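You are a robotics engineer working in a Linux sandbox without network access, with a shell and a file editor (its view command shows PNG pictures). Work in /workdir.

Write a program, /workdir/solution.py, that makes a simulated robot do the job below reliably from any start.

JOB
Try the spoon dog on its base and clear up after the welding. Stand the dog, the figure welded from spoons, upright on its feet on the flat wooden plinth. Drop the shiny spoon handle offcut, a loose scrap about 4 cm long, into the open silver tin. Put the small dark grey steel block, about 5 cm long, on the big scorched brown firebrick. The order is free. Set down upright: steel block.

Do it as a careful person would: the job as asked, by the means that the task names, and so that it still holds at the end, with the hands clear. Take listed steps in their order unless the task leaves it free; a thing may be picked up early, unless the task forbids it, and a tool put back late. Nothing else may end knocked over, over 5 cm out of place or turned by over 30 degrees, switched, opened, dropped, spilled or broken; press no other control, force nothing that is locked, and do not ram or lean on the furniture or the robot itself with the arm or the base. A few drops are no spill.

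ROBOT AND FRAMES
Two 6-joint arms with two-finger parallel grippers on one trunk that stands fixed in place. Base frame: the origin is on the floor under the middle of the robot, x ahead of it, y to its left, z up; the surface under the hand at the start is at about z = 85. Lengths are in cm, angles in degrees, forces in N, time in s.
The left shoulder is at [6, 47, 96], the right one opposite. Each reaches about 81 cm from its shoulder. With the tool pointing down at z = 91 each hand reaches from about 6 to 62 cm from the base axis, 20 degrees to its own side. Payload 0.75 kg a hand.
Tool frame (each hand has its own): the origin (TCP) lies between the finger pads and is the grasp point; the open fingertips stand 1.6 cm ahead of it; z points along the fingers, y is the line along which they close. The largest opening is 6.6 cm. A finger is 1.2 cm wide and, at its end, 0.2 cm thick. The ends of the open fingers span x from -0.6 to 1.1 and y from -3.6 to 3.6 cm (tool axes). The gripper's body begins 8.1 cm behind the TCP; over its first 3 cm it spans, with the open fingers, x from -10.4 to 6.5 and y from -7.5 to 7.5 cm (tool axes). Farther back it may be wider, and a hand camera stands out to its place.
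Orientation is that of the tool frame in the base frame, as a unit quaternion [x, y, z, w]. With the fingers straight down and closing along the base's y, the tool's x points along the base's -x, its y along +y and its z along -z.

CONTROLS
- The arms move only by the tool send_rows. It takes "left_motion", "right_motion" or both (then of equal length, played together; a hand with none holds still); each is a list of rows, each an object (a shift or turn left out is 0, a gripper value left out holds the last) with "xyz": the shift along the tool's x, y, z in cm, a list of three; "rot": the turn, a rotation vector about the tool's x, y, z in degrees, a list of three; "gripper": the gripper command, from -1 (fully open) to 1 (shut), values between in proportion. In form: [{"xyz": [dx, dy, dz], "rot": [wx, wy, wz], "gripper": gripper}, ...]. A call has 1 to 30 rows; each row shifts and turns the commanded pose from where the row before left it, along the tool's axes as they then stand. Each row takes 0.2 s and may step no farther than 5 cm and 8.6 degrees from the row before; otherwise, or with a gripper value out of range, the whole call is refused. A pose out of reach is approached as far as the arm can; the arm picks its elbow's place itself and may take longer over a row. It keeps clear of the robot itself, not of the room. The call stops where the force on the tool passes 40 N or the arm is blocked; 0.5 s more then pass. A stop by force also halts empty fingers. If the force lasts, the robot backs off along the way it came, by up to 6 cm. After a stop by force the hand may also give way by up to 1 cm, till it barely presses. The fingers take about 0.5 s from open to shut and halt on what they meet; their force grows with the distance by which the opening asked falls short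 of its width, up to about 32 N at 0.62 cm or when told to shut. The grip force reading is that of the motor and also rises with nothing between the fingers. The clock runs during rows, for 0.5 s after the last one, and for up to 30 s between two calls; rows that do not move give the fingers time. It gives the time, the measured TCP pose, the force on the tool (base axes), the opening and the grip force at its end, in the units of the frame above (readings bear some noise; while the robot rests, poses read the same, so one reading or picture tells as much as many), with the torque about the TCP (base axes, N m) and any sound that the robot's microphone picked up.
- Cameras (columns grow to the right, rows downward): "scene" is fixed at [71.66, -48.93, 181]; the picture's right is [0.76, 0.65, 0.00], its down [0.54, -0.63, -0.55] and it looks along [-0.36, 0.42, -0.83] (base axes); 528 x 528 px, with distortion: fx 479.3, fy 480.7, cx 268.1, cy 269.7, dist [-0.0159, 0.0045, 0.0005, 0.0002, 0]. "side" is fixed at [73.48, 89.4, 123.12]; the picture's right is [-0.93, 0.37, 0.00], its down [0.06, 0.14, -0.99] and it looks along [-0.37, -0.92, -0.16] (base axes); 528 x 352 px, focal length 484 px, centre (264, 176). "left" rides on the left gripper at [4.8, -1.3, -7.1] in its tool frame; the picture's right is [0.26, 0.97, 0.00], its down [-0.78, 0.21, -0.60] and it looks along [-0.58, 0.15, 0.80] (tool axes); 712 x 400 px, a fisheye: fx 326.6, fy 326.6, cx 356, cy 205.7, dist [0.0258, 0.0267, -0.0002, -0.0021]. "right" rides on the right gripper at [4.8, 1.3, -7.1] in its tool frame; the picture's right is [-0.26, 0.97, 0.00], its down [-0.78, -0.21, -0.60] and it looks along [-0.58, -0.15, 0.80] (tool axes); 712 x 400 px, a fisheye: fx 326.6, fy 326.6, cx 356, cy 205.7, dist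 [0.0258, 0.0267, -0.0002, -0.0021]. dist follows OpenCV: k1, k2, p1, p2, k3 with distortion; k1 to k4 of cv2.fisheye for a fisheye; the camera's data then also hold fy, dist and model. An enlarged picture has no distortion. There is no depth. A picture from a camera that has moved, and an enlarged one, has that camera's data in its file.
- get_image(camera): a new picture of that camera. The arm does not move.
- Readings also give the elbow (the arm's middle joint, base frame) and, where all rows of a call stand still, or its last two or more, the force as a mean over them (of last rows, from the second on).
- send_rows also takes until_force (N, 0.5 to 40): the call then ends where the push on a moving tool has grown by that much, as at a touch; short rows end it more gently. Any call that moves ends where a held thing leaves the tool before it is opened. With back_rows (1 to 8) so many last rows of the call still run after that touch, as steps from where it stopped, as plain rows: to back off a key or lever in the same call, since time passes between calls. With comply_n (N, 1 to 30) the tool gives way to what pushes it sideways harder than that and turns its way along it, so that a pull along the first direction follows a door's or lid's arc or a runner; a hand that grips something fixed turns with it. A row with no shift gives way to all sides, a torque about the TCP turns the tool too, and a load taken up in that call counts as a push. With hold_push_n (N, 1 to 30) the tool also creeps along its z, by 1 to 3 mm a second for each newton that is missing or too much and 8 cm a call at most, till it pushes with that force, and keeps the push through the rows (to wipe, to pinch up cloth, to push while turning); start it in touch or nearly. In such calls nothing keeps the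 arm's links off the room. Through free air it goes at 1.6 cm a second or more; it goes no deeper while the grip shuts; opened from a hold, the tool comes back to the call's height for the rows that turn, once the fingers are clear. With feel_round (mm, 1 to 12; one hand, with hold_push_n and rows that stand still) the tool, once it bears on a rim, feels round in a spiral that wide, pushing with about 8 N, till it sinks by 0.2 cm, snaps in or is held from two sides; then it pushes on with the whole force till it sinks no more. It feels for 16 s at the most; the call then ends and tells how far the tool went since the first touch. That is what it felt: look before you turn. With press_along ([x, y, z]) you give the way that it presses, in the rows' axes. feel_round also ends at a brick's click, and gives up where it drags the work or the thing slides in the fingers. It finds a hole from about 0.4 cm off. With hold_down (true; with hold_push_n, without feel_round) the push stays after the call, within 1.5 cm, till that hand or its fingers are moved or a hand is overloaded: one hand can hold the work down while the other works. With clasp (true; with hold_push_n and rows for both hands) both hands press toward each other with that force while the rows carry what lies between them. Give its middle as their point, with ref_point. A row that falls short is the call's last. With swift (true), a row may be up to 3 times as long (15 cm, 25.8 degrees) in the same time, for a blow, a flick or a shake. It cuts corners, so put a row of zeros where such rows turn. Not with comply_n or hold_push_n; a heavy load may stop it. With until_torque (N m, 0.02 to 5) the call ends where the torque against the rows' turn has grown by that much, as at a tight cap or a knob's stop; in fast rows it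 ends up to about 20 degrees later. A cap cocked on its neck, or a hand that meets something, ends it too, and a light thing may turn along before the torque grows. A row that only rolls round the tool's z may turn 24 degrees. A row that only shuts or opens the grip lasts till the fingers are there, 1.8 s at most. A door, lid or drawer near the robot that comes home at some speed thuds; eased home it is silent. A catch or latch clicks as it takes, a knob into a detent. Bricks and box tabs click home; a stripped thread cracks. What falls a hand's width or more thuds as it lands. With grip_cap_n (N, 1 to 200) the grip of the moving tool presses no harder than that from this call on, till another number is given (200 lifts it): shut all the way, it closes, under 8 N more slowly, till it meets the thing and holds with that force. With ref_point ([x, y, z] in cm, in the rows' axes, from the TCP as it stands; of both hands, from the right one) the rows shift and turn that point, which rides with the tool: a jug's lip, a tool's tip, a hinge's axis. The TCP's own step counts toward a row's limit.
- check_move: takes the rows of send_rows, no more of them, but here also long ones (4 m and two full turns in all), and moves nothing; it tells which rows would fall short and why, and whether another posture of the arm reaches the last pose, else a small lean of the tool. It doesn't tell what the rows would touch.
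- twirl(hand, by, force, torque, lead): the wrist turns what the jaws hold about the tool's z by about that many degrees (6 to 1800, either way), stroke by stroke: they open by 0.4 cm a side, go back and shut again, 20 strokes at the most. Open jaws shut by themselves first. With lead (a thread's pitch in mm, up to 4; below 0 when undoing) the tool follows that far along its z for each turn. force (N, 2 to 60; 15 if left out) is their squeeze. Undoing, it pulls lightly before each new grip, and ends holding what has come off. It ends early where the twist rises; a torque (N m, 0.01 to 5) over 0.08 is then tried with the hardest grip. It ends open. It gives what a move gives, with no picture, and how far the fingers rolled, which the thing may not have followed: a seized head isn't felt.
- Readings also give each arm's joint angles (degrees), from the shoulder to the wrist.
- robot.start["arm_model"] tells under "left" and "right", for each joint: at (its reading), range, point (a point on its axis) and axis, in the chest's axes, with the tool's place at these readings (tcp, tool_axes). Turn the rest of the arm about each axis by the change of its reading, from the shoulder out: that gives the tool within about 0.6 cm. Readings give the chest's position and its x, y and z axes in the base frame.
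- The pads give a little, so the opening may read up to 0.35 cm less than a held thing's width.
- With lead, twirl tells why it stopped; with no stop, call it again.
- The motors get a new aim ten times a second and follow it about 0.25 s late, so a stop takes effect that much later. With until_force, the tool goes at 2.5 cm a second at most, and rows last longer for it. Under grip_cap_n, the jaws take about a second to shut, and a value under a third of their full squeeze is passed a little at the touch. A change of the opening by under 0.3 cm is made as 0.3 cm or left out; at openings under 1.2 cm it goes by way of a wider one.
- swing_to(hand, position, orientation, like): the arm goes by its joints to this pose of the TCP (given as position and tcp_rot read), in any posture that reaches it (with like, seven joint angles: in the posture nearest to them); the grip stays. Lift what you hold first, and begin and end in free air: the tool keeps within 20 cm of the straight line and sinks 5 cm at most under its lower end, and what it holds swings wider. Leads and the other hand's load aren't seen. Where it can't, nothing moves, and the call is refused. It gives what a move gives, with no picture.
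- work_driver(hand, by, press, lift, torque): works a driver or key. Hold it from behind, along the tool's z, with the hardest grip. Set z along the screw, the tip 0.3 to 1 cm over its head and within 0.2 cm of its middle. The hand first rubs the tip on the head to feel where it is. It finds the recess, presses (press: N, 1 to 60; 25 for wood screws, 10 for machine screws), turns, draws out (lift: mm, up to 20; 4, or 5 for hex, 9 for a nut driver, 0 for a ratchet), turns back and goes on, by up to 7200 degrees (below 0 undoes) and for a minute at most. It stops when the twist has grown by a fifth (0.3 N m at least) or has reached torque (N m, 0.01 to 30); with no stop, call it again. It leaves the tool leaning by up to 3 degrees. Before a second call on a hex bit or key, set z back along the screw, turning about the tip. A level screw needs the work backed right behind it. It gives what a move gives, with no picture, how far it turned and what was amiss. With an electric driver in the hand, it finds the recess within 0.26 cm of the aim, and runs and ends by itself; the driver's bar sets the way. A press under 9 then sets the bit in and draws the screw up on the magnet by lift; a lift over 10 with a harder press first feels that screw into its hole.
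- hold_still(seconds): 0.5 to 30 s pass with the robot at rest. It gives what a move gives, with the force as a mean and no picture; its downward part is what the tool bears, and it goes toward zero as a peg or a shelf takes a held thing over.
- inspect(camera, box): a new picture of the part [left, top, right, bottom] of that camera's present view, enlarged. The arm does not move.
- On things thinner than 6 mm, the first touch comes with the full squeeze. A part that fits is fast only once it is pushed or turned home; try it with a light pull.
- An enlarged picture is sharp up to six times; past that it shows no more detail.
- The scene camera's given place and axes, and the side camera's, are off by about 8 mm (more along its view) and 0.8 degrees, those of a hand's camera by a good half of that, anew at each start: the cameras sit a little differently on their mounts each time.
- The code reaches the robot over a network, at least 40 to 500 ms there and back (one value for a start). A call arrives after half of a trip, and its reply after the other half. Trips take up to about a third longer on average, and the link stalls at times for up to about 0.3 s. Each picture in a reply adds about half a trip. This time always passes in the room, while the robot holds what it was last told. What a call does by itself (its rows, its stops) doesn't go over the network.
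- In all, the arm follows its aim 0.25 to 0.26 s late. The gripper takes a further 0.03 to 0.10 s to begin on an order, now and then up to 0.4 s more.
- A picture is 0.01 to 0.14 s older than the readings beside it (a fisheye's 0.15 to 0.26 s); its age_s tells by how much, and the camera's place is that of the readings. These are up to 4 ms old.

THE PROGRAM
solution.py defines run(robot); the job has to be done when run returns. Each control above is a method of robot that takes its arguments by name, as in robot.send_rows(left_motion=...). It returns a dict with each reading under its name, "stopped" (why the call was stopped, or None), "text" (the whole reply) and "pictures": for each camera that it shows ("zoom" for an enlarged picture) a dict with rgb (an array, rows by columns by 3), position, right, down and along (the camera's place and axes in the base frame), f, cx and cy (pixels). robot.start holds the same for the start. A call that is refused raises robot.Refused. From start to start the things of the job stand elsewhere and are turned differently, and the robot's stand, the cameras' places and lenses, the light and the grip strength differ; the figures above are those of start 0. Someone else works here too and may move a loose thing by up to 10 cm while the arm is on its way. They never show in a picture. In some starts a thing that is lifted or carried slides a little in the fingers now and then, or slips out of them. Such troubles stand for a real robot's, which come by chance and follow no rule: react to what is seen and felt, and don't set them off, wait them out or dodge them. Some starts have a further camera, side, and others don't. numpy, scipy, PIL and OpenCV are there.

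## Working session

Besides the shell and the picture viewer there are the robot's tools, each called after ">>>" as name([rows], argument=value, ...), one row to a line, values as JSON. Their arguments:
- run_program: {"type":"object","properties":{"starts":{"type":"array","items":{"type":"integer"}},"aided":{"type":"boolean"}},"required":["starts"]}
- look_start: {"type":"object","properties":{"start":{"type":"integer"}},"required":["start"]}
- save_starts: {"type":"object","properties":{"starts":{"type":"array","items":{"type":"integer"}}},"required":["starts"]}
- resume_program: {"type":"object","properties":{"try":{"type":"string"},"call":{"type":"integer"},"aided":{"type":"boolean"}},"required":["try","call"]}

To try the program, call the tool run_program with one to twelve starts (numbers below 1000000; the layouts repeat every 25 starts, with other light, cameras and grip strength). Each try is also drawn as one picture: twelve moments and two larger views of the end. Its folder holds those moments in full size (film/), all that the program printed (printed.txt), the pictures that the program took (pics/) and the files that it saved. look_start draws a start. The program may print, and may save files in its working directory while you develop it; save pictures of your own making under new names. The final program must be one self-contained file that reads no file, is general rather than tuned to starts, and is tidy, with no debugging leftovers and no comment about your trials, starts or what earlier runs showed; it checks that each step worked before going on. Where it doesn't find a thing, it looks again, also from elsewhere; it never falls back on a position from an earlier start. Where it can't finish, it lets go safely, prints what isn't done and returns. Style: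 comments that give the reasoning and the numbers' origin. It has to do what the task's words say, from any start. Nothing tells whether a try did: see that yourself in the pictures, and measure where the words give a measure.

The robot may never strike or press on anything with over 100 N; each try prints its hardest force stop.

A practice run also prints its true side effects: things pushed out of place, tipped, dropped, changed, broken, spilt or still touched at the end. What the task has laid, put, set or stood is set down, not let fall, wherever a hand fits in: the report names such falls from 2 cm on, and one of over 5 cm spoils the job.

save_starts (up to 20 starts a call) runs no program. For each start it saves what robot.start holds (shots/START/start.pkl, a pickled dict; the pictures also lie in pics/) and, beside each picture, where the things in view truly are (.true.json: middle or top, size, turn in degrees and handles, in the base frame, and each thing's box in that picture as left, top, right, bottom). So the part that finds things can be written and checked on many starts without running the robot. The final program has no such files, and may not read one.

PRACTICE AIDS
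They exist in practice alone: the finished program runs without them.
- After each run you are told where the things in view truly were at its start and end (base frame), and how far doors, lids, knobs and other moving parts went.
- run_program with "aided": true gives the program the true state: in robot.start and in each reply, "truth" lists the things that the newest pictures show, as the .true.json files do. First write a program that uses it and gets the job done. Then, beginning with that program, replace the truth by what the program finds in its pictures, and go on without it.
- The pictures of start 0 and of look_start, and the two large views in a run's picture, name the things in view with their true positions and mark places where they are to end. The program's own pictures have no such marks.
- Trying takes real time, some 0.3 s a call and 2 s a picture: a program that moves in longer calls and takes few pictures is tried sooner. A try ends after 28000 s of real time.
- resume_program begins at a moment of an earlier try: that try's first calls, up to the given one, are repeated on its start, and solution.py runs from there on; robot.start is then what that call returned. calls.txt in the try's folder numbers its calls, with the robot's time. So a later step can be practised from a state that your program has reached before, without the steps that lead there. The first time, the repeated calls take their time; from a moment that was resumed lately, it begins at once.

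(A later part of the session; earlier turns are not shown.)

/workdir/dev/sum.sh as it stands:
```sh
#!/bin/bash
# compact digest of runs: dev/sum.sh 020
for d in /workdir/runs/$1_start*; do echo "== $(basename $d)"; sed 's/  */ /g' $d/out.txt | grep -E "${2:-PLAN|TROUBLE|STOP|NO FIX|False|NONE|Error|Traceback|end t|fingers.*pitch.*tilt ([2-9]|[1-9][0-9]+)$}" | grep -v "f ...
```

```bash
cd /workdir && cat src/e_room.py src/f_plans.py
```

```text
# ---------------------------------------------------------------------- room


class Trouble(Exception):
    """A step did not work; the text says what was seen or felt."""


CUBE = np.array(list(product((0, 1), repeat=3)))
# The gripper's body as boxes in the tool frame: finger rail, wrist, motor and camera.
BOXES = np.array([(-3.5, -7.5, -11.5, 3.2, 7.5, -8.1), (-3.5, -3.5, -23.5, 3.5, 3.5, -8.1),
                  (-10.5, -2.5, -14, -3, 2.5, -8.1), (3, -3, -10.5, 6.5, 3, -6.4)])
BODY = BOXES[:, None, :3] + CUBE * (BOXES[:, 3:] - BOXES[:, :3])[:, None]
FINGER_FACES = [ConvexHull(part).equations for part in finger_parts(0)[1::2]]
LINK_RADIUS = 4.5
CEILING = 140.0  # for the wrist; the bench lamp's head hangs at about 145


class Room:
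    """The arms, the bench and where the things were last seen."""

    def __init__(self, robot):
        self.robot = robot
        self.arms = [Arm(robot, side) for side in ("left", "right")]
        self.overview = View(robot.start["pictures"]["scene"])
        self.correction = np.eye(4)  # of the fixed camera's pose
        self.bench = None
        self.at = {}

    # ---- seeing

    def robot_parts(self):
        parts = []
        for arm in self.arms:
            tool = arm.tool
            parts += [apply(tool, part) for part in list(BODY) + finger_parts(arm.gap)]
            joints = forward(arm.foot, arm.posture(tool))[1][1:4]
            parts += [np.vstack([p + (2 * CUBE - 1) * 3.5 for p in pair]) for pair in zip(joints, joints[1:])]
        return parts

    def enlarged(self, box):
        view = View(self.robot.inspect(camera="scene", box=[int(b) for b in box])["pictures"]["zoom"])
        return view.at(self.correction @ view.frame).without(self.robot_parts(), margin=6)

    def tiles(self):
        """The bench within the arms' reach, through the fixed camera, about three times enlarged."""
        uv = self.overview.project(filled(rectangle(55, 110) + [50, 0], BENCH, 4))
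        size = np.array(self.overview.open.shape[::-1])
        boxes = [np.r_[low, low + 0.36 * size] for low in 0.32 * size * np.indices((3, 3)).reshape(2, -1).T]
        return [self.enlarged(b) for b in boxes if ((uv > b[:2] + 10) & (uv < b[2:] - 10)).all(1).sum() > 3]

    def close_up(self, point, radius):
        camera = self.overview.at(self.correction @ self.overview.frame)
        size = np.array(camera.open.shape[::-1])
        half = min(radius * camera.focal[0] / np.linalg.norm(point - camera.eye), size.min() / 2)
        middle = np.clip(camera.project(point), half, size - half)
        return self.enlarged(np.r_[middle - half, middle + half])

    def parts(self, shapes):
        return [apply(self.at[shape], part) for shape in shapes if shape in self.at for part in shape.parts]

    def top(self, shape):
        return self.at[shape][2, 3] + shape.height

    def ground(self, points, shape=None):
        """The height at which a shape would rest at these points."""
        z = self.bench.height(points)
        for slab in (PLINTH, BRICK):
            if slab in self.at and shape not in (PLINTH, BRICK, TIN):
                z = np.where(depth_in(self.parts([slab])[0], points) > 0, self.top(slab), z)
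        return z

    def unhidden(self, views, shape, floor):
        """The views less the things that are tall enough to hide this one."""
        taller = [other for other in self.at if other is not shape and self.top(other) > floor + shape.height - 0.5]
        return [view.without(self.parts(taller)) for view in views]

    def seek(self, shape, views, near=None, within=13.0, floors=None):
        """Find a shape in the views, near a pose or anywhere, and note it. True if it is there."""
        spots = self.bench.grid[5::10, 5::10].reshape(-1, 3)
        if near is not None:
            spots = spots[np.hypot(*(spots - near[:3, 3])[:, :2].T) < within]
        heights = self.ground(spots, shape)
        matches = []
        for floor in floors or np.unique(heights):
            here = spots[np.abs(heights - floor) < 0.3]
            for other in self.at:  # two things cannot stand in one place
                if other not in (shape, DOG) and self.top(other) > floor + 0.5 > self.at[other][2, 3]:
                    here = here[depth_in(self.parts([other])[0], here) < -0.25 * shape.radius]
            if len(here):
                clear = self.unhidden(views, shape, floor)
                guesses = search(shape, clear, floor, here, 6 + len(here) // 60 if shape.beyond else 5)
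                if near is not None and abs(near[2, 3] - floor) < 0.5:
                    guesses.append(near)
                matches += [(score(shape, clear, T), T) for T in (settle(shape, clear, T) for T in guesses)]
        self.debug = sorted(matches, key=lambda match: -match[0])
        believed = []
        for value, T in matches:
            still = near is not None and apart(T, near)[0] < 1  # which takes less to believe
            if value >= (0.55 if still else 1) * shape.enough:
                believed.append((value + 0.1 * still * shape.enough, T))
        if believed:
            self.at[shape] = max(believed, key=lambda match: match[0])[1]
        return bool(believed)

    def review(self, shapes, views):
        """Look for those things again whose places are in view. Returns the ones seen."""
        seen = []
        for shape in sorted(shapes, key=lambda shape: -shape.radius):  # the big ones hide the others
            T = self.at[shape]
            # A level outline tells little where it is seen from under 25 degrees above.
            steep = [view for view in views if shape is DOG or unit(view.eye - T[:3, 3] - shape.height * Z)[2] > 0.42]
            shown = [view.shows(view.project(apply(T, shape.edges[:, :3]))).mean()
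                     for view in self.unhidden(steep, shape, T[2, 3])]
            if max(shown, default=0) > 0.3 and self.seek(shape, steep, T, floors=[T[2, 3]]):
                seen.append(shape)
        return seen

    def find_plate(self, views):
        """Find the plate, and by its known height and level correct the fixed camera."""
        anywhere = filled(rectangle(45, 120) + [42, 0], PLATE_TOP, 1.0)
        plinth = search(PLINTH, views, PLATE_TOP, anywhere, 1)[0]
        clear = [view.without([apply(plinth, PLINTH.parts[0])]) for view in views]
        # The holes repeat along the plate; that it carries the plinth tells which is which.
        spots = anywhere[depth_in(PLATE_CORNERS + plinth[:2, 3], anywhere) > 1.5]
        holes = PLATE.edges[np.hypot(*(np.abs(PLATE.edges[:, None, :2] - HOLES)).T).min(0) < 0.9]
        matches = []
        for guess in search(PLATE, clear, PLATE_TOP, spots, 4):
            def corrected(x):
                change = twisted(guess, np.r_[0, 0, x[:3], 0]) @ inverse(guess)
                return change, twisted(guess, np.r_[x[3:5], 0, 0, 0, x[5]])

            def scene(x, edges):
                change, plate = corrected(x)
                return [(view.at(change @ view.frame), carried(plate, edges)) for view in clear]

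            spread = [1.5, 0.015, 0.015, 2, 2, 0.05]
            x = fit_edges(lambda x: scene(x, np.vstack([holes, PLATE.edges[::3]])), np.zeros(6), spread, 1.2, 0.15)
            x = fit_edges(lambda x: scene(x, np.vstack([holes, PLATE.edges[::6]])), x, spread, 0.5)
            change, plate = corrected(x)
            matches.append((score(PLATE, [view.at(change @ view.frame) for view in clear], plate), change, plate))
        best, change, plate = max(matches, key=lambda match: match[0])
        self.debug = sorted(matches, key=lambda match: -match[0])
        if best < PLATE.enough:
            return None
        self.correction, self.bench = change @ self.correction, Bench(plate)
        return [view.at(change @ view.frame) for view in views]

    # ---- keeping clear

    def obstacles(self, but=None):
        """Points of what the robot must not touch, in two sets: what tips easily, and the rest."""
        # The earth clamp bites the plate's rear left corner, its lever rising away from it.
        # Beside the plate stand bent spoons up to 12 cm tall; before it, nothing over 5 cm.
        clamp = [(x, y, min(1.8 + 0.3 * (y - 26.6), 6)) for x in (-13.4, -11.6) for y in np.arange(26.6, 46, 1.0)]
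        beside = [(x, side * y, 10.5) for x in range(-12, 20, 4) for y in range(40, 64, 4) for side in (-1, 1)]
        before = [(x, y, 3) for x in range(20, 48, 4) for y in range(-52, 56, 4)]
        tall, low = [np.zeros((1, 3))], [apply(self.bench.plate, clamp + beside + before)]
        for shape, T in self.at.items():
            if shape is not but:
                (tall if shape.height > 8 else low).append(apply(T, shape.body))
        return np.vstack(tall), np.vstack(low)

    def clearance(self, arm, T, gap, point_sets):
        """The arm's least distance from each set of points; all but the fingers count 1 cm fatter."""
        elbow, wrist = forward(arm.foot, arm.posture(T))[1][2:4]
        least = []
        for points in point_sets:
            p = (points - T[:3, 3]) @ T[:3, :3]
            p = p[np.linalg.norm(p + 9 * Z, axis=1) < 22]
            out = np.maximum(BOXES[:, :3] - p[:, None], p[:, None] - BOXES[:, 3:])
            distances = [(np.linalg.norm(out.clip(0), axis=-1) + out.max(-1).clip(None, 0)).min(initial=9) - 1]
            p[:, 1] = np.abs(p[:, 1]) - gap / 2
            distances += [(p @ planes[:, :3].T + planes[:, 3]).max(1).min(initial=9) for planes in FINGER_FACES]
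            along = ((points - elbow) @ (wrist - elbow) / FOREARM ** 2).clip(0, 1)
            off_forearm = np.linalg.norm(points - elbow - along[:, None] * (wrist - elbow), axis=1).min()
            least.append(min(distances + [off_forearm - LINK_RADIUS - 1]))
        # With the last set count the plate, the lamp, and the arm's own foot and turret,
        # which are 11 cm round and end a little over the shoulder.
        corners = np.vstack([apply(T, BODY).reshape(-1, 3), wrist - LINK_RADIUS * Z])
        off_turret = np.maximum(np.hypot(*(corners - arm.foot)[:, :2].T) - 12, corners[:, 2] - 106).min()
        least[-1] = min(least[-1], corners[:, 2].min() - PLATE_TOP - 1, CEILING - wrist[2], off_turret)
        return np.array(least)

    def route(self, arm, A, B, gap, held=None, grip=None):
        """The lowest clear way from A to B, as poses: up, across and down; or None.

        Under way the soft arm strays by up to 2.5 cm, so the dog and the tin get twice that
        if at all possible. Over flat things a load is kept low, in case it slips.
        """
        obstacles = self.obstacles(but=held)
        trees = [cKDTree(points) for points in obstacles]
        fingers, known = np.vstack(finger_parts(gap)[:2]), {}

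        def room_at(T):
            if T.tobytes() not in known:
                room, lowest = self.clearance(arm, T, gap, obstacles), apply(T, fingers)
                if held:
                    body = apply(T @ inverse(grip), held.body)
                    room = np.minimum(room, [tree.query(body, distance_upper_bound=9)[0].min() for tree in trees])
                    lowest = np.vstack([lowest, body])
                known[T.tobytes()] = np.minimum(room, [9, (lowest[:, 2] - self.ground(lowest)).min()])
            return known[T.tobytes()]

        def clear(poses, wanted):
            def fits(T):  # near the two ends the way may be as tight as they are
                near = [room_at(end) - 0.15 + 0.25 * max(0, apart(T, end)[0] - 1) for end in (A, B)]
                return (room_at(T) >= np.min(near + [wanted], axis=0)).all()

            return all(fits(T) for first in range(5) for T in poses[first::5])

        least = min(arm.slack(A), arm.slack(B), 0) - 4
        for wanted in ((5, 1.2), (3.5, 1.2), (2, 1.0)) if held else ((5, 3), (3.5, 2.5), (2, 1.5)):
            for way in ways(arm, A, B, level=held in (DOG, BLOCK)):
                if arm.slack(np.array(way)).min() > least and clear(way, wanted):
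                    self.debug = wanted
                    return way
        return None

    def travel(self, arm, B, held=None, grip=None):
        """Go to B by a clear way, with the other arm out of it; slowly with a load. False if stopped."""
        if B is not arm.home:
            self.park(other for other in self.arms if other is not arm)
        way = self.route(arm, arm.tool, B, arm.gap, held, grip)
        if way is None:
            raise Trouble(f"the {arm.side} arm has no clear way")
        return arm.follow(way, 1.5 if held else 3.0)

    def go(self, arm, B):
        """Take an empty hand to B; after a stop the way is planned anew."""
        if not any(self.travel(arm, B) for _ in range(2)):
            raise Trouble(f"the {arm.side} arm is stopped on its way")

    def park(self, arms):
        for arm in arms:
            if apart(arm.tool, arm.home)[0] > 6:
                self.go(arm, arm.home)


def ways(arm, A, B, level):
    """Ways from A to B at rising heights: straight across or, if the load may tilt, by the joints."""
    for z in [min(A[2, 3], B[2, 3])] + list(np.arange(max(A[2, 3], B[2, 3]), 122, 1.0 if level else 3.0)):
        up, over = (reachable(arm, shifted(T, (z - T[2, 3]) * Z)) if z > T[2, 3] + 0.05 else T for T in (A, B))
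        rise, fall = (line(P, Q, 2, 5) if P is not Q else [] for P, Q in ((A, up), (over, B)))
        straight = line(up, over, 2, 5)
        postures = arm.posture(np.array([up] + straight))
        if np.abs(np.diff(postures[:, 3:], axis=0)).max() < 15:  # or the wrist would have to spin
            yield rise + straight + fall
        for arch in () if level else (0, 10, 20):  # degrees by which the shoulder lifts the arm midway
            count = 3 + int((np.abs(postures[-1] - postures[0]).max() + 2 * arch) / 4)
            swing = np.linspace(postures[0], postures[-1], count)
            swing[:, 1] -= arch * np.sin(np.linspace(0, np.pi, count))
            yield rise + [forward(arm.foot, q)[0] for q in swing[1:-1]] + [over] + fall


def reachable(arm, T):
    """T, drawn level toward the shoulder as far as is needed to leave the elbow bent."""
    wrist = T[:3, 3] - HAND * T[:3, 2] - arm.foot
    excess = np.hypot(*wrist[:2]) - np.sqrt(max(59.5 ** 2 - wrist[2] ** 2, 1))
    return shifted(T, -max(excess, 0) * unit(wrist * [1, 1, 0]))


# --------------------------------------------------------------------- plans

Hold = namedtuple("Hold", "grip opening cost")  # grip is the tool's pose in the thing's frame
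Leg = namedtuple("Leg", "arm hold target last")  # one carry, to a tool pose; last unless it is a relay


def holds(point, depth, opening, azimuths, tilts, rolls=(0,), cost=0.0):
    """Ways to pinch a thing at a point, depth cm behind the fingertips. Straight down is best."""
    found = []
    for azimuth, tilt, roll in product(azimuths, tilts, rolls):
        axes = turn(Z, azimuth) @ turn(X, roll) @ pointing(0, tilt)
        grip = pose(point - axes @ (0.4, 0, 1.62 - depth), axes)
        tips = apply(grip, np.vstack(finger_parts(opening)))[:, 2].min()
        awry = abs(np.sin(np.radians(2 * azimuth)))
        found.append(Hold(shifted(grip, max(0, 0.1 - tips) * Z), opening, cost + abs(tilt) / 40 + (roll / 15) ** 2 + awry))
    return found


def flat_holds(point, slope, depth, opening):
    """Ways to pinch a strip that runs along x by its faces, with the fingers lying level."""
    found = []
    for side, askew, roll in product((-90, 90), range(-50, 51, 10), (-90, 90)):
        axes = turn(Y, slope) @ pointing(side + askew, 90) @ turn(Z, roll)
        found.append(Hold(pose(point - axes @ (0.4, 0, 1.62 - depth), axes), opening, (askew / 40) ** 2))
    return found


# The pads reach 1.2 cm back from the fingertips. The dog's back is a strip 8 by 2 mm:
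# pinched by its edges it creeps round till the dog lies over, so it is taken by its faces.
# The offcut may lie close to the brick: the jaws open little, and may come a bit askew.
DOG_PINCH = np.array([-0.4, 0, 9.78])
HOLDS = {DOG: flat_holds(DOG_PINCH, 7, 0.7, 3.6),
         OFFCUT: [hold for point, cost in (((-0.2, 0, 0.85), 0), ((0.5, 0, 0.75), 0.4)) for hold in holds(
             point, 0.55, 2.3, (0, 180, -12, 12, 168, 192), range(-30, 31, 15), (0, -9, 9), cost)],
         BLOCK: holds((0, 0, 1.5), 0.8, 5.0, (0, 180), range(-45, 46, 15))
         + holds((0, 0, 1.5), 0.8, FULL_GAP, (90, 270), range(-45, 46, 15), cost=1.5)}
BASES = {DOG: PLINTH, BLOCK: BRICK, OFFCUT: TIN}
LIFT = 1.5  # a thing is carried this high over where it is set down


def backed(T, distance):
    """The tool pose T drawn back. Once its fingers are free, a level hand also rises."""
    U = T @ pose(-distance * Z)
    U[..., 2, 3] += 0.7 * max(0, distance - 3) * (1 - np.abs(T[..., 2, 2]))
    return U


def cheapest(options):
    return sorted(options, key=lambda option: option[0])


def soles(shape):
    """The points on which a shape stands."""
    corners = np.vstack(shape.parts)
    return corners[corners[:, 2] < 0.25]


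def stands_on(corners, shape, T, margin):
    """Whether a shape at the pose (or poses) T stands inside these corners."""
    feet = soles(shape) @ np.swapaxes(T[..., :3, :3], -1, -2) + T[..., None, :3, 3]
    return depth_in(corners, feet).min(-1) > margin


def spread_out(frame, xs, ys):
    """Level poses on a grid in a frame, at headings 15 degrees apart, and their (x, y, heading)."""
    numbers = np.array(list(product(xs, ys, range(0, 360, 15))), float)
    return np.array([frame @ pose((x, y, 0), turn(Z, angle)) for x, y, angle in numbers]), numbers


def strain(arm, T):
    """A cost for working at the tool poses T: none with 12 degrees left in each joint.

    With the elbow nearly straight, friction reads as a large force and sets off false stops.
    """
    slack = np.minimum.reduce([arm.slack(U) for U in (T, backed(T, 3), pose(LIFT * Z) @ T)])
    straight = (1 - (arm.posture(T)[..., 2] - 32) / 25).clip(0)
    return np.where(slack > 0, (1 - slack / 12).clip(0) + straight, np.inf)


def wraps(arm, A, B):
    """Whether the short way between two tool poses would roll the forearm past its stop."""
    return np.abs(arm.posture(A) - arm.posture(B))[..., 3] > 180


class Planner:
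    """Chooses the arm, the hold and the place for a thing, from where all things are now."""

    def __init__(self, room, shape, holder=None):
        """holder: the arm and the hold in which the thing is already, if it is."""
        self.room, self.shape, self.holder = room, shape, holder
        self.obstacles = room.obstacles(but=shape)
        self.places, self.costs = self.final_places()
        self.body, self.known = cKDTree(shape.body), {}

    def final_places(self):
        base = BASES[self.shape]
        if base is TIN:
            return None, None
        top = self.room.at[base] @ pose(np.r_[base.footprint.mean(0), base.height])
        places, numbers = spread_out(top, np.arange(-3, 3.1, 1.5), np.arange(-3, 3.1, 1.5))
        off = np.hypot(*numbers[:, :2].T)
        costs = off / 3 + (base is PLINTH) * 1.5 * np.abs(np.sin(np.radians(numbers[:, 2])))  # the dog lengthwise
        good = stands_on(self.room.parts([base])[0], self.shape, places, 0.9) & (off < 3.1)
        return places[good], costs[good]

    def drops(self, arm):
        """Tool poses over the tin. Rolled over, the hand has its camera on top and sees in."""
        mouth = self.room.at[TIN][:3, 3] + TIN_HEIGHT * Z
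        bearing = np.degrees(np.arctan2(*(mouth - arm.foot)[1::-1]))
        poses, costs = [], []
        for swing, tilt, roll, short in product((0, -15, 15, -30, 30), range(0, 91, 10), (0, -145, 145, -160, 160), (0, 1, 2)):
            axes = pointing(bearing + swing, tilt) @ turn(Z, roll)
            # The flatter the fingers lie, the higher they must be to keep 2.5 cm off the rim.
            spot = mouth + (2.5 + 3 * (tilt / 90) ** 2) * Z - short * turn(Z, bearing) @ X
            poses.append(pose(spot - axes @ (0.4, 0, 1.1), axes))
            costs.append(abs(swing) / 30 + abs(tilt - 40) / 60 + 2 * (roll == 0) + short ** 2)
        return np.array(poses), np.array(costs)

    def crowding(self, arm, hold, T):
        """A cost for how close the hand, on its way to and from T, and the thing come to anything."""
        body = apply(T @ inverse(hold.grip), self.shape.body)
        way = [backed(T, d) for d in (0, 1.5, 3)] + [reachable(arm, backed(T, d)) for d in (5, 7)]
        own, tall, low = np.min([self.room.clearance(arm, U, hold.opening, (body, *self.obstacles)) for U in way], 0)
        if self.holder and hold is self.holder[1]:
            own = 1
        if min(own, tall - 0.7, low) < 0.25:
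            return np.inf
        return 2 * (max(0, 0.9 - own) + max(0, 0.9 - low)) + max(0, 2 - low) / 2 + max(0, 2.5 - tall)

    def free(self, place):
        """Whether the thing has room at this place; what it would stand on does not count."""
        return all(np.isinf(self.body.query(apply(inverse(place), points[points[:, 2] > place[2, 3] + 0.2]),
                                            distance_upper_bound=margin)[0]).all()
                   for points, margin in zip(self.obstacles, (3, 1.5)))

    def endings(self, arm, hold):
        """The best three (cost, tool pose) at which this hold finishes the thing's journey."""
        key = arm.side, (None if self.places is None else id(hold))  # over the tin, one hold is like another
            targets, costs = self.drops(arm) if self.places is None else (self.places @ hold.grip, self.costs)
            turning = np.abs(arm.posture(targets) - arm.posture(self.room.at[self.shape] @ hold.grip))[:, 5]
            costs = costs + strain(arm, targets) + turning / 300
            found = [(np.inf, None)] * 3
            for k in np.argsort(costs)[:40]:
                if costs[k] < found[-1][0] - 0.3 and self.free(targets[k] @ inverse(hold.grip)):
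                    found = cheapest(found + [(costs[k] + self.crowding(arm, hold, targets[k]), targets[k])])[:3]
            self.known[key] = [ending for ending in found if ending[1] is not None]

    def stopovers(self):
        """Places on the plate, or on its own base, where the thing could wait for another hold."""
        places = spread_out(self.room.bench.plate, np.arange(-14, 14, 1.5), np.arange(-27, 28, 1.5))[0]
        places[:, 2, 3] = self.room.ground(places[:, :3, 3] + places[:, :3, :3] @ soles(self.shape).mean(0), self.shape)
        good = (places[:, 2, 3] == PLATE_TOP) & stands_on(self.room.bench.corners, self.shape, places, 1.0)
        for slab in (PLINTH, BRICK):
            corners = self.room.parts([slab])[0]
            good &= depth_in(corners, places[:, :3, 3] + places[:, :3, :3] @ soles(self.shape).mean(0)) < -2
            if slab is BASES[self.shape]:
                good |= stands_on(corners, self.shape, places, 1.0)
        return places[good]

    def start(self, hold):
        return self.room.at[self.shape] @ hold.grip

    def passable(self, leg, place):
        """Whether the leg can be made with the thing standing at this place."""
        end = shifted(leg.target, LIFT * Z) if self.places is not None or not leg.last else leg.target
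        return self.room.route(leg.arm, place @ leg.hold.grip, end, 2.0, self.shape, leg.hold.grip) is not None

    def takes(self, place, ways):
        """The (cost, arm, hold) by which the thing can be taken at a place, or left there."""
        takes = [(hold.cost + strain(arm, place @ hold.grip), arm, hold) for arm, hold in ways]
        takes = [(cost + self.crowding(arm, hold, place @ hold.grip), arm, hold)
                 for cost, arm, hold in takes if np.isfinite(cost)]
        return cheapest(take for take in takes if np.isfinite(take[0]))

    def finish(self, place, takes):
        """The cheapest (cost, leg) that brings the thing from a place to the end of its journey."""
        legs = cheapest((take + cost, Leg(arm, hold, T, True))
                        for take, arm, hold in takes for cost, T in self.endings(arm, hold)
                        if not wraps(arm, place @ hold.grip, T))
        return next(((cost, leg) for cost, leg in legs[:8] if self.passable(leg, place)), (np.inf, None))

    def leg(self):
        """The next carry: the whole way if one hold can do it, else to a stopover."""
        here, ways = self.room.at[self.shape], list(product(self.room.arms, HOLDS[self.shape]))
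        takes = [(0, *self.holder)] if self.holder else self.takes(here, ways)
        self.debug, leg = self.finish(here, takes)
        if leg is None and takes:
            leg = self.relay(takes[:24], ways)
        if leg is None:
            raise Trouble(f"no hand can take the {self.shape.name} to the {BASES[self.shape].name}")
        return leg

    def relay(self, takes, ways):
        """The leg to the stopover that suits best both a hold that brings and one that fetches."""
        here, places = self.room.at[self.shape], self.stopovers()
        gives = cheapest((hold.cost + cost, arm, hold) for arm, hold in ways for cost, _ in self.endings(arm, hold)[:1])[:40]
        if not gives:
            return None
        brought = [cost + strain(arm, places @ hold.grip) + np.where(wraps(arm, here @ hold.grip, places @ hold.grip), np.inf, 0)
                   for cost, arm, hold in takes]
        fetched = [cost + strain(arm, places @ hold.grip)
                   + np.where(wraps(arm, self.endings(arm, hold)[0][1], places @ hold.grip), np.inf, 0)
                   for cost, arm, hold in gives]
        brought, fetched = np.array(brought), np.array(fetched)
        far = np.linalg.norm(places[:, :3] - here[:3], axis=1) @ [0.3, 0, 0, 0.03]
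        costs = brought.min(0) + fetched.min(0) + far
        best, least = None, np.inf
        for k in np.argsort(costs)[:400]:
            if costs[k] < least - 0.5 and self.free(places[k]):
                first, arm, hold = cheapest((brought[i, k] + self.crowding(*takes[i][1:], places[k] @ takes[i][2].grip), *takes[i][1:])
                                            for i in np.argsort(brought[:, k])[:3])[0]
                leg = Leg(arm, hold, places[k] @ hold.grip, False)
                if first + fetched[:, k].min() + far[k] < least - 0.3:
                    second, _ = self.finish(places[k], self.takes(places[k], [gives[i][1:] for i in np.argsort(fetched[:, k])[:3]]))
                    if first + second + far[k] < least - 0.3 and self.passable(leg, here):
                        best, least = leg, first + second + far[k]
        self.debug = least
        return best
```

```bash
cd /workdir && cat dev/log.py; dev/sum.sh 025
```

```text
# ---- dev logging
import pickle, time, traceback, sys
np.set_printoptions(precision=2,suppress=True,linewidth=200)
_run=run
NAMES={DOG:('spoon dog',180),BLOCK:('steel block',90),OFFCUT:('spoon handle offcut',180),PLINTH:('wooden plinth',0),BRICK:('scorched firebrick',90),TIN:('quench tin',0)}
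class Spy:
    def __init__(s,robot): s.r=robot; s.start=robot.start; s.Refused=robot.Refused; s.n=0; s.truth={t['name']:t for t in robot.start.get('truth',[])}; s.t=0
    def __getattr__(s,name):
        def call(**k):
            r=getattr(s.r,name)(**k); s.n+=1; s.t=r.get('t',s.t)
            for t in r.get('truth') or []: s.truth[t['name']]=t
            for p in (r.get('pictures') or {}).values(): p['n']=s.n
            if r.get('stopped') or 'out of reach' in r['text']: L('   STOP',[l[:150] for l in r['text'].split('\n') if 'reach' in l], r.get('stopped'))
            snd=[l for l in r['text'].split('\n') if 'sound' in l.lower() or 'heard' in l.lower() or 'thud' in l.lower()]
            if snd: L('   SOUND',snd,[k for k in r if 'sound' in k])
            return r
        return call
def L(*a): print(f'[{SPY.n}]',*a,file=OUT,flush=True)
def wrap(cls,name,after):
    f=getattr(cls,name)
    def g(*a,**k):
        r=f(*a,**k); after(r,*a,**k); return r
    setattr(cls,name,g)
def run(robot):
    global SPY,OUT
    SPY=Spy(robot); OUT=open('out.txt','w'); rec=[]; W=[np.eye(4)]
    def tr(shape):
        t=SPY.truth.get(NAMES[shape][0])
        return '' if not t else f"| true {apply(W[0],t['centre'])} yaw {(t['yaw']+NAMES[shape][1]+heading(W[0])+180)%360-180:.0f} tilt {t['tilt']}"
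    def vi(r,v,p): v.n=p.get('n',0); v.kind='zoom' if not p.get('model') else 'hand'
    wrap(View,'__init__',vi)
    def pack(views): return [(v.n,v.kind,v.frame,np.packbits(v.open),v.open.shape) for v in views]
    def plate(r,room,views):
        L('plate',[round(m[0],2) for m in room.debug[:2]])
        if r and 'welding plate' in SPY.truth:
            W[0]=room.bench.plate@inverse(pose(np.array(SPY.truth['welding plate']['centre'])+Z))
        rec.append(('plate',room.bench and room.bench.plate,W[0]))
    wrap(Room,'find_plate',plate)
    def seek(r,room,shape,views,near=None,*a,**k):
        m=room.debug; m=[x for x in m if x[1] is room.at.get(shape)]+m if r else m; T=m[0][1] if m else np.eye(4)
        other=max([s for s,U in m if np.linalg.norm((U-T)[:3,3])>1.5],default=0)
        moved=near is None or np.linalg.norm((T-near)[:3,3])>0.6
        if moved or not r or shape in FOCUS: L('  seek',shape.name,bool(r),round(m[0][0],2) if m else None,'2nd',round(other,2),T[:3,3],round(heading(T)),tr(shape))
        rec.append(('seek',shape.name,pack(views),near,k.get('floors'),{s.name:T for s,T in room.at.items()},SPY.truth.get(NAMES[shape][0]),bool(r),m[:1]))
    FOCUS=[]
    wrap(Room,'seek',seek)
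    def look(r,arm,bench):
        g,f=arm.debug; e=twist_between(g,f[0]) if f else None
        (not f or np.abs(e[:3]).max()>.25) and L(' look',arm.side,tuple(map(int,getattr(bench,'debug',(0,0)))),*((e[:3],np.degrees(e[3:]).round(1)) if f else ('NO FIX',)))
    wrap(Arm,'look',look)
    wrap(Arm,'move',lambda r,arm,T,*a,**k:L(' move',r,'left',(inverse(arm.tool)@T)[:3,3],round(apart(arm.tool,T)[1],1)))
    wrap(Arm,'press',lambda r,arm,T,f:L(' press left',twist_between(arm.tool,T)[:3],'behind',(arm.read-arm.bearing)[:3,3],'gap',arm.gap,arm.reply[arm.side+'_force']))
    wrap(Arm,'relax',lambda r,arm:L(' relax',arm.tool[:3,3],arm.reply[arm.side+'_force']))
    wrap(Arm,'open_to',lambda r,arm,g:L(' open',arm.tool[:3,3]))
    wrap(Arm,'shut',lambda r,arm:L(' shut gap',arm.gap,arm.squeeze))
    wrap(Room,'travel',lambda r,room,arm,B,*a,**k:L('travel',arm.side,r,B[:3,3].round(),room.debug,'left',round(apart(arm.tool,B)[0],1),'gap',arm.gap))
    def inf(r,job,arm,shape,views):
        sc,before=job.debug; T=job.room.at[shape]; d=twist_between(np.eye(4),inverse(before)@T)
        L('  in fingers',round(sc,2),*((T[:3,3],'pitch',round(pitch(T),1),'roll',round(np.degrees(np.arcsin(T[2,1])),1),'chg',d[:3],np.degrees(d[3:]).round(1)) if r else ('NONE',)),tr(shape))
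        rec.append(('fingers',shape.name,pack(views),arm.tool,before,T,SPY.truth.get(NAMES[shape][0])))
    wrap(Job,'in_fingers',inf)
    def leg(r,pl):
        R=r.hold.grip[:3,:3]; FOCUS[:]=[pl.shape]
        L('PLAN',pl.shape.name,r.arm.side,f'dir{np.degrees(np.arctan2(R[1,2],R[0,2])):.0f} cam{"head" if R[0,0]>0 else "tail"} dip{-np.degrees(np.arcsin(R[2,2])):.0f}' if abs(R[2,1])>.8 else f'az{np.degrees(np.arctan2(-R[0,1],R[1,1])):.0f} roll{np.degrees(np.arcsin(R[2,1])):.0f} tilt{np.degrees(np.arctan2(-R[2,0],-R[2,2])):.0f}',f'cost {pl.debug:.1f}','last' if r.last else 'RELAY',r.target[:3,3])
    wrap(Planner,'leg',leg)
    wrap(Trouble,'__init__',lambda r,t,*a:L('TROUBLE',t))
    try: _run(SPY)
    except Exception: L(traceback.format_exc()); raise
    finally: pickle.dump(rec,open('rec.pkl','wb')); L('end t',SPY.t); OUT.close()
== 025_start11
[13] PLAN steel block left az-0 roll0 tilt-15 cost 1.7 last [43.69 38.78 92.06]
[31] in fingers 0.73 [44.18 38.2 91.17] pitch 0.7 roll 1.0 chg [-0.13 0.02 0.08] [ 0.7 0.8 -0.1] | true [44.21 38.22 92.5 ] yaw 135 tilt 4
[39] PLAN spoon dog left dir-50 camhead dip4 cost 4.0 last [36.99 -1.16 99.39]
[54] in fingers 0.37 [40.54 -1.55 92.35] pitch -9.6 roll -0.0 chg [ 0.84 -0.4 0.46] [-0.8 -0.8 -1. ] | true [ 38.46 -1.49 100.8 ] yaw 3 tilt 9
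[58] look left (2, 13) NO FIX
[61] look left (1, 9) NO FIX
[66] look left (10, 20) NO FIX
[67] PLAN offcut left az180 roll0 tilt-15 cost 4.3 last [ 74.55 25.63 100.55]
[77] look left (78, 83) NO FIX
[84] in fingers 0.4 [76. 24.81 99.96] pitch -41.1 roll 18.4 chg [ 0.06 -0.14 0.25] [ 1.1 -0.8 -0.2] | true [ 75.63 24.96 100.4 ] yaw 135 tilt 48
[97] end t 190.8
== 025_start14
[13] PLAN steel block left az-0 roll0 tilt-30 cost 2.1 last [47.76 31.34 91.88]
[32] in fingers 0.7 [48.54 31.42 91.43] pitch -0.1 roll -0.9 chg [ 0.02 -0.04 0.02] [-1. -0.1 0.4] | true [48.47 31.51 92.7 ] yaw -0 tilt 4
[40] PLAN spoon dog left dir-50 camhead dip4 cost 4.5 last [ 37.92 -11.58 99.38]
[57] in fingers 0.51 [ 41. -11.84 91.88] pitch -8.2 roll 0.6 chg [ 0.27 -0.16 -0.05] [ 0.2 0.5 -0.7] | true [ 39.55 -11.89 100.9 ] yaw 1 tilt 8
[61] in fingers 0.52 [ 40.67 -11.94 90.15] pitch -4.2 roll -0.3 chg [-0.22 0.09 -0.22] [-0.7 1.8 -1.4] | true [ 39.85 -11.79 99.3 ] yaw -0 tilt 4
[64] look left (15, 18) NO FIX
[69] look left (15, 18) NO FIX
[70] PLAN offcut left az180 roll0 tilt-15 cost 4.5 last [ 72.74 17.96 100.55]
[80] look left (72, 76) NO FIX
[87] in fingers 0.44 [ 74.38 17.55 100.23] pitch -39.8 roll 17.7 chg [-0.27 0.16 0.13] [ 0.5 1.6 -0.7] | true [ 74.02 17.7 100.6 ] yaw 133 tilt 49
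[90] in fingers -0.0 NONE | true [75.04 16.61 85.9 ] yaw 57 tilt 167
[100] end t 209.2
== 025_start17
[13] PLAN offcut right az-0 roll-9 tilt15 cost 5.2 last [ 72.81 -29.42 100.38]
[34] in fingers 0.38 [ 74.75 -29.23 99.31] pitch 49.8 roll 31.6 chg [ 0.06 -0.19 -0.09] [0.2 0.8 0. ] | true [ 74.2 -29.25 99.6 ] yaw -106 tilt 64
[39] PLAN steel block right az-0 roll0 tilt30 cost 2.7 last [50.9 1.7 92.28]
[62] PLAN spoon dog right dir-70 camtail dip2 cost 0.7 last [ 45.39 -39.74 99.27]
[78] in fingers 0.62 [ 47.34 -40.47 92.18] pitch -9.7 roll 0.5 chg [0.19 0.07 0.07] [ 0.3 -0.9 0. ] | true [ 45.89 -40.68 101.2 ] yaw 6 tilt 9
[83] in fingers 0.31 [ 47.62 -40.21 90.3 ] pitch -6.1 roll 2.7 chg [ 0.24 0.29 -0.02] [ 2.6 -0.3 -1.2] | true [ 46.79 -40.49 99.3 ] yaw 1 tilt 4
[99] end t 189.6
== 025_start2
[13] PLAN steel block left az180 roll0 tilt15 cost 1.6 last [43.88 26.76 92.27]
[31] in fingers 0.55 [43.81 27.13 91.5 ] pitch -0.2 roll -0.8 chg [ 0.08 -0.12 0.06] [-0.7 -0.1 -0. ] | true [43.49 27.02 92.8 ] yaw -48 tilt 5
[39] PLAN spoon dog left dir-60 camhead dip3 cost 1.6 last [ 33.24 -16.07 99.38]
[54] in fingers 0.62 [ 36.22 -16.01 91.97] pitch -8.6 roll 1.4 chg [ 0.28 0.4 -0.03] [ 1. -0. -0.9] | true [ 34.69 -16.1 101. ] yaw 1 tilt 8
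[58] in fingers 0.55 [ 36.07 -16.45 90.09] pitch -4.1 roll 0.2 chg [-0.02 0.31 -0.37] [0.6 1.9 2.4] | true [ 35.29 -16.4 99.2 ] yaw 3 tilt 3
[64] look left (11, 22) NO FIX
[69] look left (11, 22) NO FIX
[70] PLAN offcut left az-0 roll-9 tilt-0 cost 4.0 last [ 65.4 7.81 100.55]
[75] TROUBLE the steel block is not where it was
[77] PLAN offcut left az-0 roll-9 tilt-0 cost 4.1 last [ 65.4 7.81 100.55]
[86] look left (62, 66) NO FIX
[89] look left (62, 66) NO FIX
[92] look left (62, 66) NO FIX
[98] in fingers 0.47 [ 66.17 6.11 100.34] pitch 53.7 roll -13.4 chg [-0.01 0. 0.23] [-0.2 0.3 -0.2] | true [ 65.94 6.47 100.6 ] yaw 94 tilt 57
[110] end t 187.2
== 025_start21
[13] PLAN offcut right az-0 roll-9 tilt15 cost 5.8 last [ 72.76 -20.75 100.55]
[27] look right (70, 79) NO FIX
[34] in fingers 0.42 [ 74.29 -20.29 99.77] pitch 65.1 roll 21.3 chg [-0.02 -0.23 0.24] [0.5 1.1 0.9] | true [ 73.68 -20.65 99.9 ] yaw -87 tilt 74
[39] PLAN steel block left az180 roll0 tilt30 cost 2.0 last [44.67 6.89 92.27]
[62] PLAN spoon dog right dir-60 camhead dip3 cost 1.4 last [ 39.24 -32.19 99.37]
[79] in fingers 0.62 [ 42.37 -33.04 92.5 ] pitch -9.7 roll -0.1 chg [0.38 0.12 0.2 ] [ 0.1 -0.7 0.1] | true [ 40.68 -32.79 101.5 ] yaw -8 tilt 9
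[84] in fingers 0.66 [ 41.72 -33.27 90.16] pitch -5.3 roll -0.1 chg [-0.11 -0.06 -0.23] [-0.3 0.6 -2.4] | true [ 40.88 -32.99 99.4 ] yaw -11 tilt 5
[101] end t 208.1
== 025_start3
[13] PLAN offcut right az-0 roll-9 tilt15 cost 6.0 last [ 71.1 -15.29 100.56]
[38] in fingers 0.41 [ 72.96 -14.42 100.14] pitch 66.2 roll 19.6 chg [-0.34 -0.36 -0.22] [ 0.3 0.2 -1.1] | true [ 72.25 -14.81 100.2 ] yaw -99 tilt 75
[43] PLAN steel block left az-0 roll0 tilt-30 cost 2.6 last [43.45 5.83 91.88]
[54] look left (46, 56) NO FIX
[69] PLAN spoon dog right dir-60 camhead dip3 cost 1.1 last [ 33.94 -38.9 99.37]
[86] in fingers 0.65 [ 36.71 -39.67 92.33] pitch -9.3 roll -0.2 chg [ 0.27 -0.01 0.03] [ 0.1 -0.4 -0.7] | true [ 35.15 -39.46 101.4 ] yaw -6 tilt 9
[90] in fingers 0.7 [ 36.79 -39.69 90.2 ] pitch -5.5 roll 0.3 chg [ 0.08 0.13 -0.22] [-0.2 0.6 -0.9] | true [ 35.75 -39.66 99.4 ] yaw -7 tilt 5
[107] end t 224.7
== 025_start6
[12] PLAN steel block left az-0 roll0 tilt-15 cost 1.4 last [42.48 27.11 92.06]
[37] PLAN spoon dog left dir-50 camhead dip4 cost 4.4 last [ 34. -14.85 99.38]
[45] look left (28, 29) NO FIX
[54] look left (33, 37) NO FIX
[55] in fingers 0.59 [ 36.84 -15. 92.14] pitch -8.2 roll 0.5 chg [-0.07 0.04 0.23] [-0.1 0.8 -0.5] | true [ 35.61 -15.13 101.2 ] yaw 3 tilt 9
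[59] look left (33, 37) NO FIX
[60] in fingers 0.6 [ 36.91 -15.16 90.02] pitch -3.4 roll -0.5 chg [ 0.03 -0.02 -0.32] [-0.4 3. 1.8] | true [ 36.41 -15.14 99.1 ] yaw 6 tilt 3
[62] look left (33, 37) NO FIX
[67] look left (33, 37) NO FIX
[68] PLAN offcut left az-0 roll-9 tilt-0 cost 3.9 last [ 66.19 14.67 100.38]
[85] in fingers 0.57 [67.1 13.89 98.75] pitch 40.0 roll -18.3 chg [ 0.29 0.19 -0.14] [0.3 1.3 0.8] | true [66.83 14.14 99.5 ] yaw 105 tilt 48
[96] end t 212.0
== 025_start9
[14] PLAN steel block left az180 roll0 tilt-0 cost 1.1 last [43.72 34.57 92.19]
[37] PLAN spoon dog left dir-60 camhead dip3 cost 2.2 RELAY [36.59 -2.8 99.37]
[50] look left (3, 9) NO FIX
[51] in fingers 0.62 [39.55 -2.79 91.78] pitch -9.1 roll -0.4 chg [ 0.12 -0.28 -0.04] [-1.1 -0.2 0.3] | true [ 38.1 -3.16 100.9 ] yaw 15 tilt 9
[54] look left (3, 9) NO FIX
[55] in fingers 0.58 [39.25 -2.83 90.45] pitch -5.3 roll -0.5 chg [-0.15 0.02 -0.04] [-0.1 0.9 -2.6] | true [38.4 -2.76 99.5 ] yaw 11 tilt 6
[58] look left (3, 9) NO FIX
[63] look left (3, 9) NO FIX
[64] PLAN offcut left az180 roll0 tilt-15 cost 3.6 last [ 65.67 15.72 100.38]
[74] look left (65, 77) NO FIX
[80] in fingers 0.67 [66.82 14.6 99.13] pitch -25.7 roll 24.7 chg [-0.04 -0.21 -0.05] [-0. 0.8 2.8] | true [66.44 14.93 99.4 ] yaw 113 tilt 42
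[93] end t 183.4
```

```bash
cd /workdir && sed 's/  */ /g' runs/025_start9/out.txt | sed -n 20,75p | cut -c1-170; ls runs/025_start9 runs/025_start9/film
```

```text
[24] seek steel block True 0.62 2nd 0.49 [25.13 28.07 86.99] 118 | true [24.99 28.09 88.2 ] yaw 117 tilt 0
[25] shut gap 1.98 25.6
[27] travel left True [44. 35. 94.] (5, 1.2) left 0.2 gap 1.98
[29] in fingers 0.54 [43.14 35.15 91.29] pitch -0.2 roll -0.6 chg [ 0.21 -0.27 -0.1 ] [-0.8 0. 0.6] | true [42.97 35.05 92.5 ] yaw 150 tilt 0
[30] move True left [-0.1 -0.02 -0.11] 0.5
[31] press left [-0.16 0.07 -0.04] behind [ 0.15 -0.08 0.34] gap 1.98 [0.6, 0.6, 10.1]
[32] relax [43.91 34.37 92.52] [-7.3, 3.7, -3.6]
[33] open [43.96 34.33 92.55]
[34] open [44. 34.32 92.54]
[37] seek steel block True 0.52 2nd 0.3 [43.52 34.55 89.87] 149 | true [43.37 34.55 91.1 ] yaw 149 tilt 0
[37] PLAN spoon dog left dir-60 camhead dip3 cost 2.2 RELAY [36.59 -2.8 99.37]
[38] open [43.92 34.4 99.45]
[39] travel left True [ 36. 19. 100.] (3.5, 2.5) left 0.2 gap 3.57
[41] seek spoon dog True 0.55 2nd 0.13 [43.23 15.01 87.02] 29 | true [43.14 15.05 96.2 ] yaw 28 tilt 0
[42] move True left [-0. -0.12 -0.02] 0.1
[44] seek spoon dog True 0.52 2nd 0.04 [43.25 15.05 87.02] 29 | true [43.14 15.05 96.2 ] yaw 28 tilt 0
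[45] move True left [0.03 0.03 0.13] 0.4
[47] seek spoon dog True 0.53 2nd 0.07 [43.23 15.03 87.02] 29 | true [43.14 15.05 96.2 ] yaw 28 tilt 0
[48] shut gap 0.23 25.1
[49] travel left True [ 37. -3. 102.] (5, 1.2) left 0.5 gap 0.23
[50] look left (3, 9) NO FIX
[51] in fingers 0.62 [39.55 -2.79 91.78] pitch -9.1 roll -0.4 chg [ 0.12 -0.28 -0.04] [-1.1 -0.2 0.3] | true [ 38.1 -3.16 100.9 ] yaw 15 tilt 9
[52] move True left [ 0.11 -0.1 0.03] 0.7
[53] open [ 36.46 -2.78 100.98]
[54] look left (3, 9) NO FIX
[55] in fingers 0.58 [39.25 -2.83 90.45] pitch -5.3 roll -0.5 chg [-0.15 0.02 -0.04] [-0.1 0.9 -2.6] | true [38.4 -2.76 99.5 ] yaw 11 tilt 6
[58] look left (3, 9) NO FIX
[59] in fingers 0.68 [38.55 -2.9 89.59] pitch 0.6 roll -0.8 chg [ 0.2 0.08 -0.02] [-0.3 0.6 0.3] | true [38.6 -2.66 98.7 ] yaw 12 tilt 0
[60] open [36.6 -2.61 99.64]
[61] open [36.6 -2.61 99.64]
[63] look left (3, 9) NO FIX
[64] seek spoon dog True 0.61 2nd 0.12 [38.63 -2.76 89.49] 13 | true [38.6 -2.66 98.7 ] yaw 12 tilt 0
[64] PLAN offcut left az180 roll0 tilt-15 cost 3.6 last [ 65.67 15.72 100.38]
[65] open [ 31.53 2.17 101.73]
[67] travel left True [31. 39. 96.] (5, 3) left 0.3 gap 2.32
[69] seek offcut True 0.67 2nd 0.29 [29.98 36.76 87.07] 68 | true [29.86 36.71 87.5 ] yaw 68 tilt 6
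[70] move True left [-0.09 0.01 0.02] 0.1
[72] seek offcut True 0.7 2nd 0.5 [29.98 36.73 87.08] 68 | true [29.86 36.71 87.5 ] yaw 68 tilt 6
[73] move True left [0.06 0. 0.05] 0.3
[74] look left (65, 77) NO FIX
[75] seek offcut True 0.63 2nd 0.36 [30. 36.71 87.08] 68 | true [29.86 36.71 87.5 ] yaw 68 tilt 6
[76] shut gap 0.99 25.3
[78] travel left True [ 66. 16. 100.] (5, 1.2) left 0.2 gap 0.99
[79] look left (255, 284) [-0.18 0.18 -0.39] [0.4 0.2 0.1]
[80] in fingers 0.67 [66.82 14.6 99.13] pitch -25.7 roll 24.7 chg [-0.04 -0.21 -0.05] [-0. 0.8 2.8] | true [66.44 14.93 99.4 ] yaw 113 tilt 42
[81] SOUND ['heard: thud'] []
[81] open [65.5 15.81 99.96]
[83] in fingers 0.15 NONE | true [68.04 14.34 85.9 ] yaw -49 tilt 78
[84] open [65.5 15.8 99.94]
[86] travel left True [ 24. 47. 114.] (5, 3) left 0.1 gap 3.0
[93] end t 183.4
runs/025_start9:
calls.txt
film
film.png
out.txt
pics
printed.txt
rec.pkl
solution.py

runs/025_start9/film:
00_0s.png
01_22s.png
02_43s.png
03_56s.png
04_68s.png
05_81s.png
06_95s.png
07_109s.png
08_125s.png
09_144s.png
10_169s.png
11_185s.png
```

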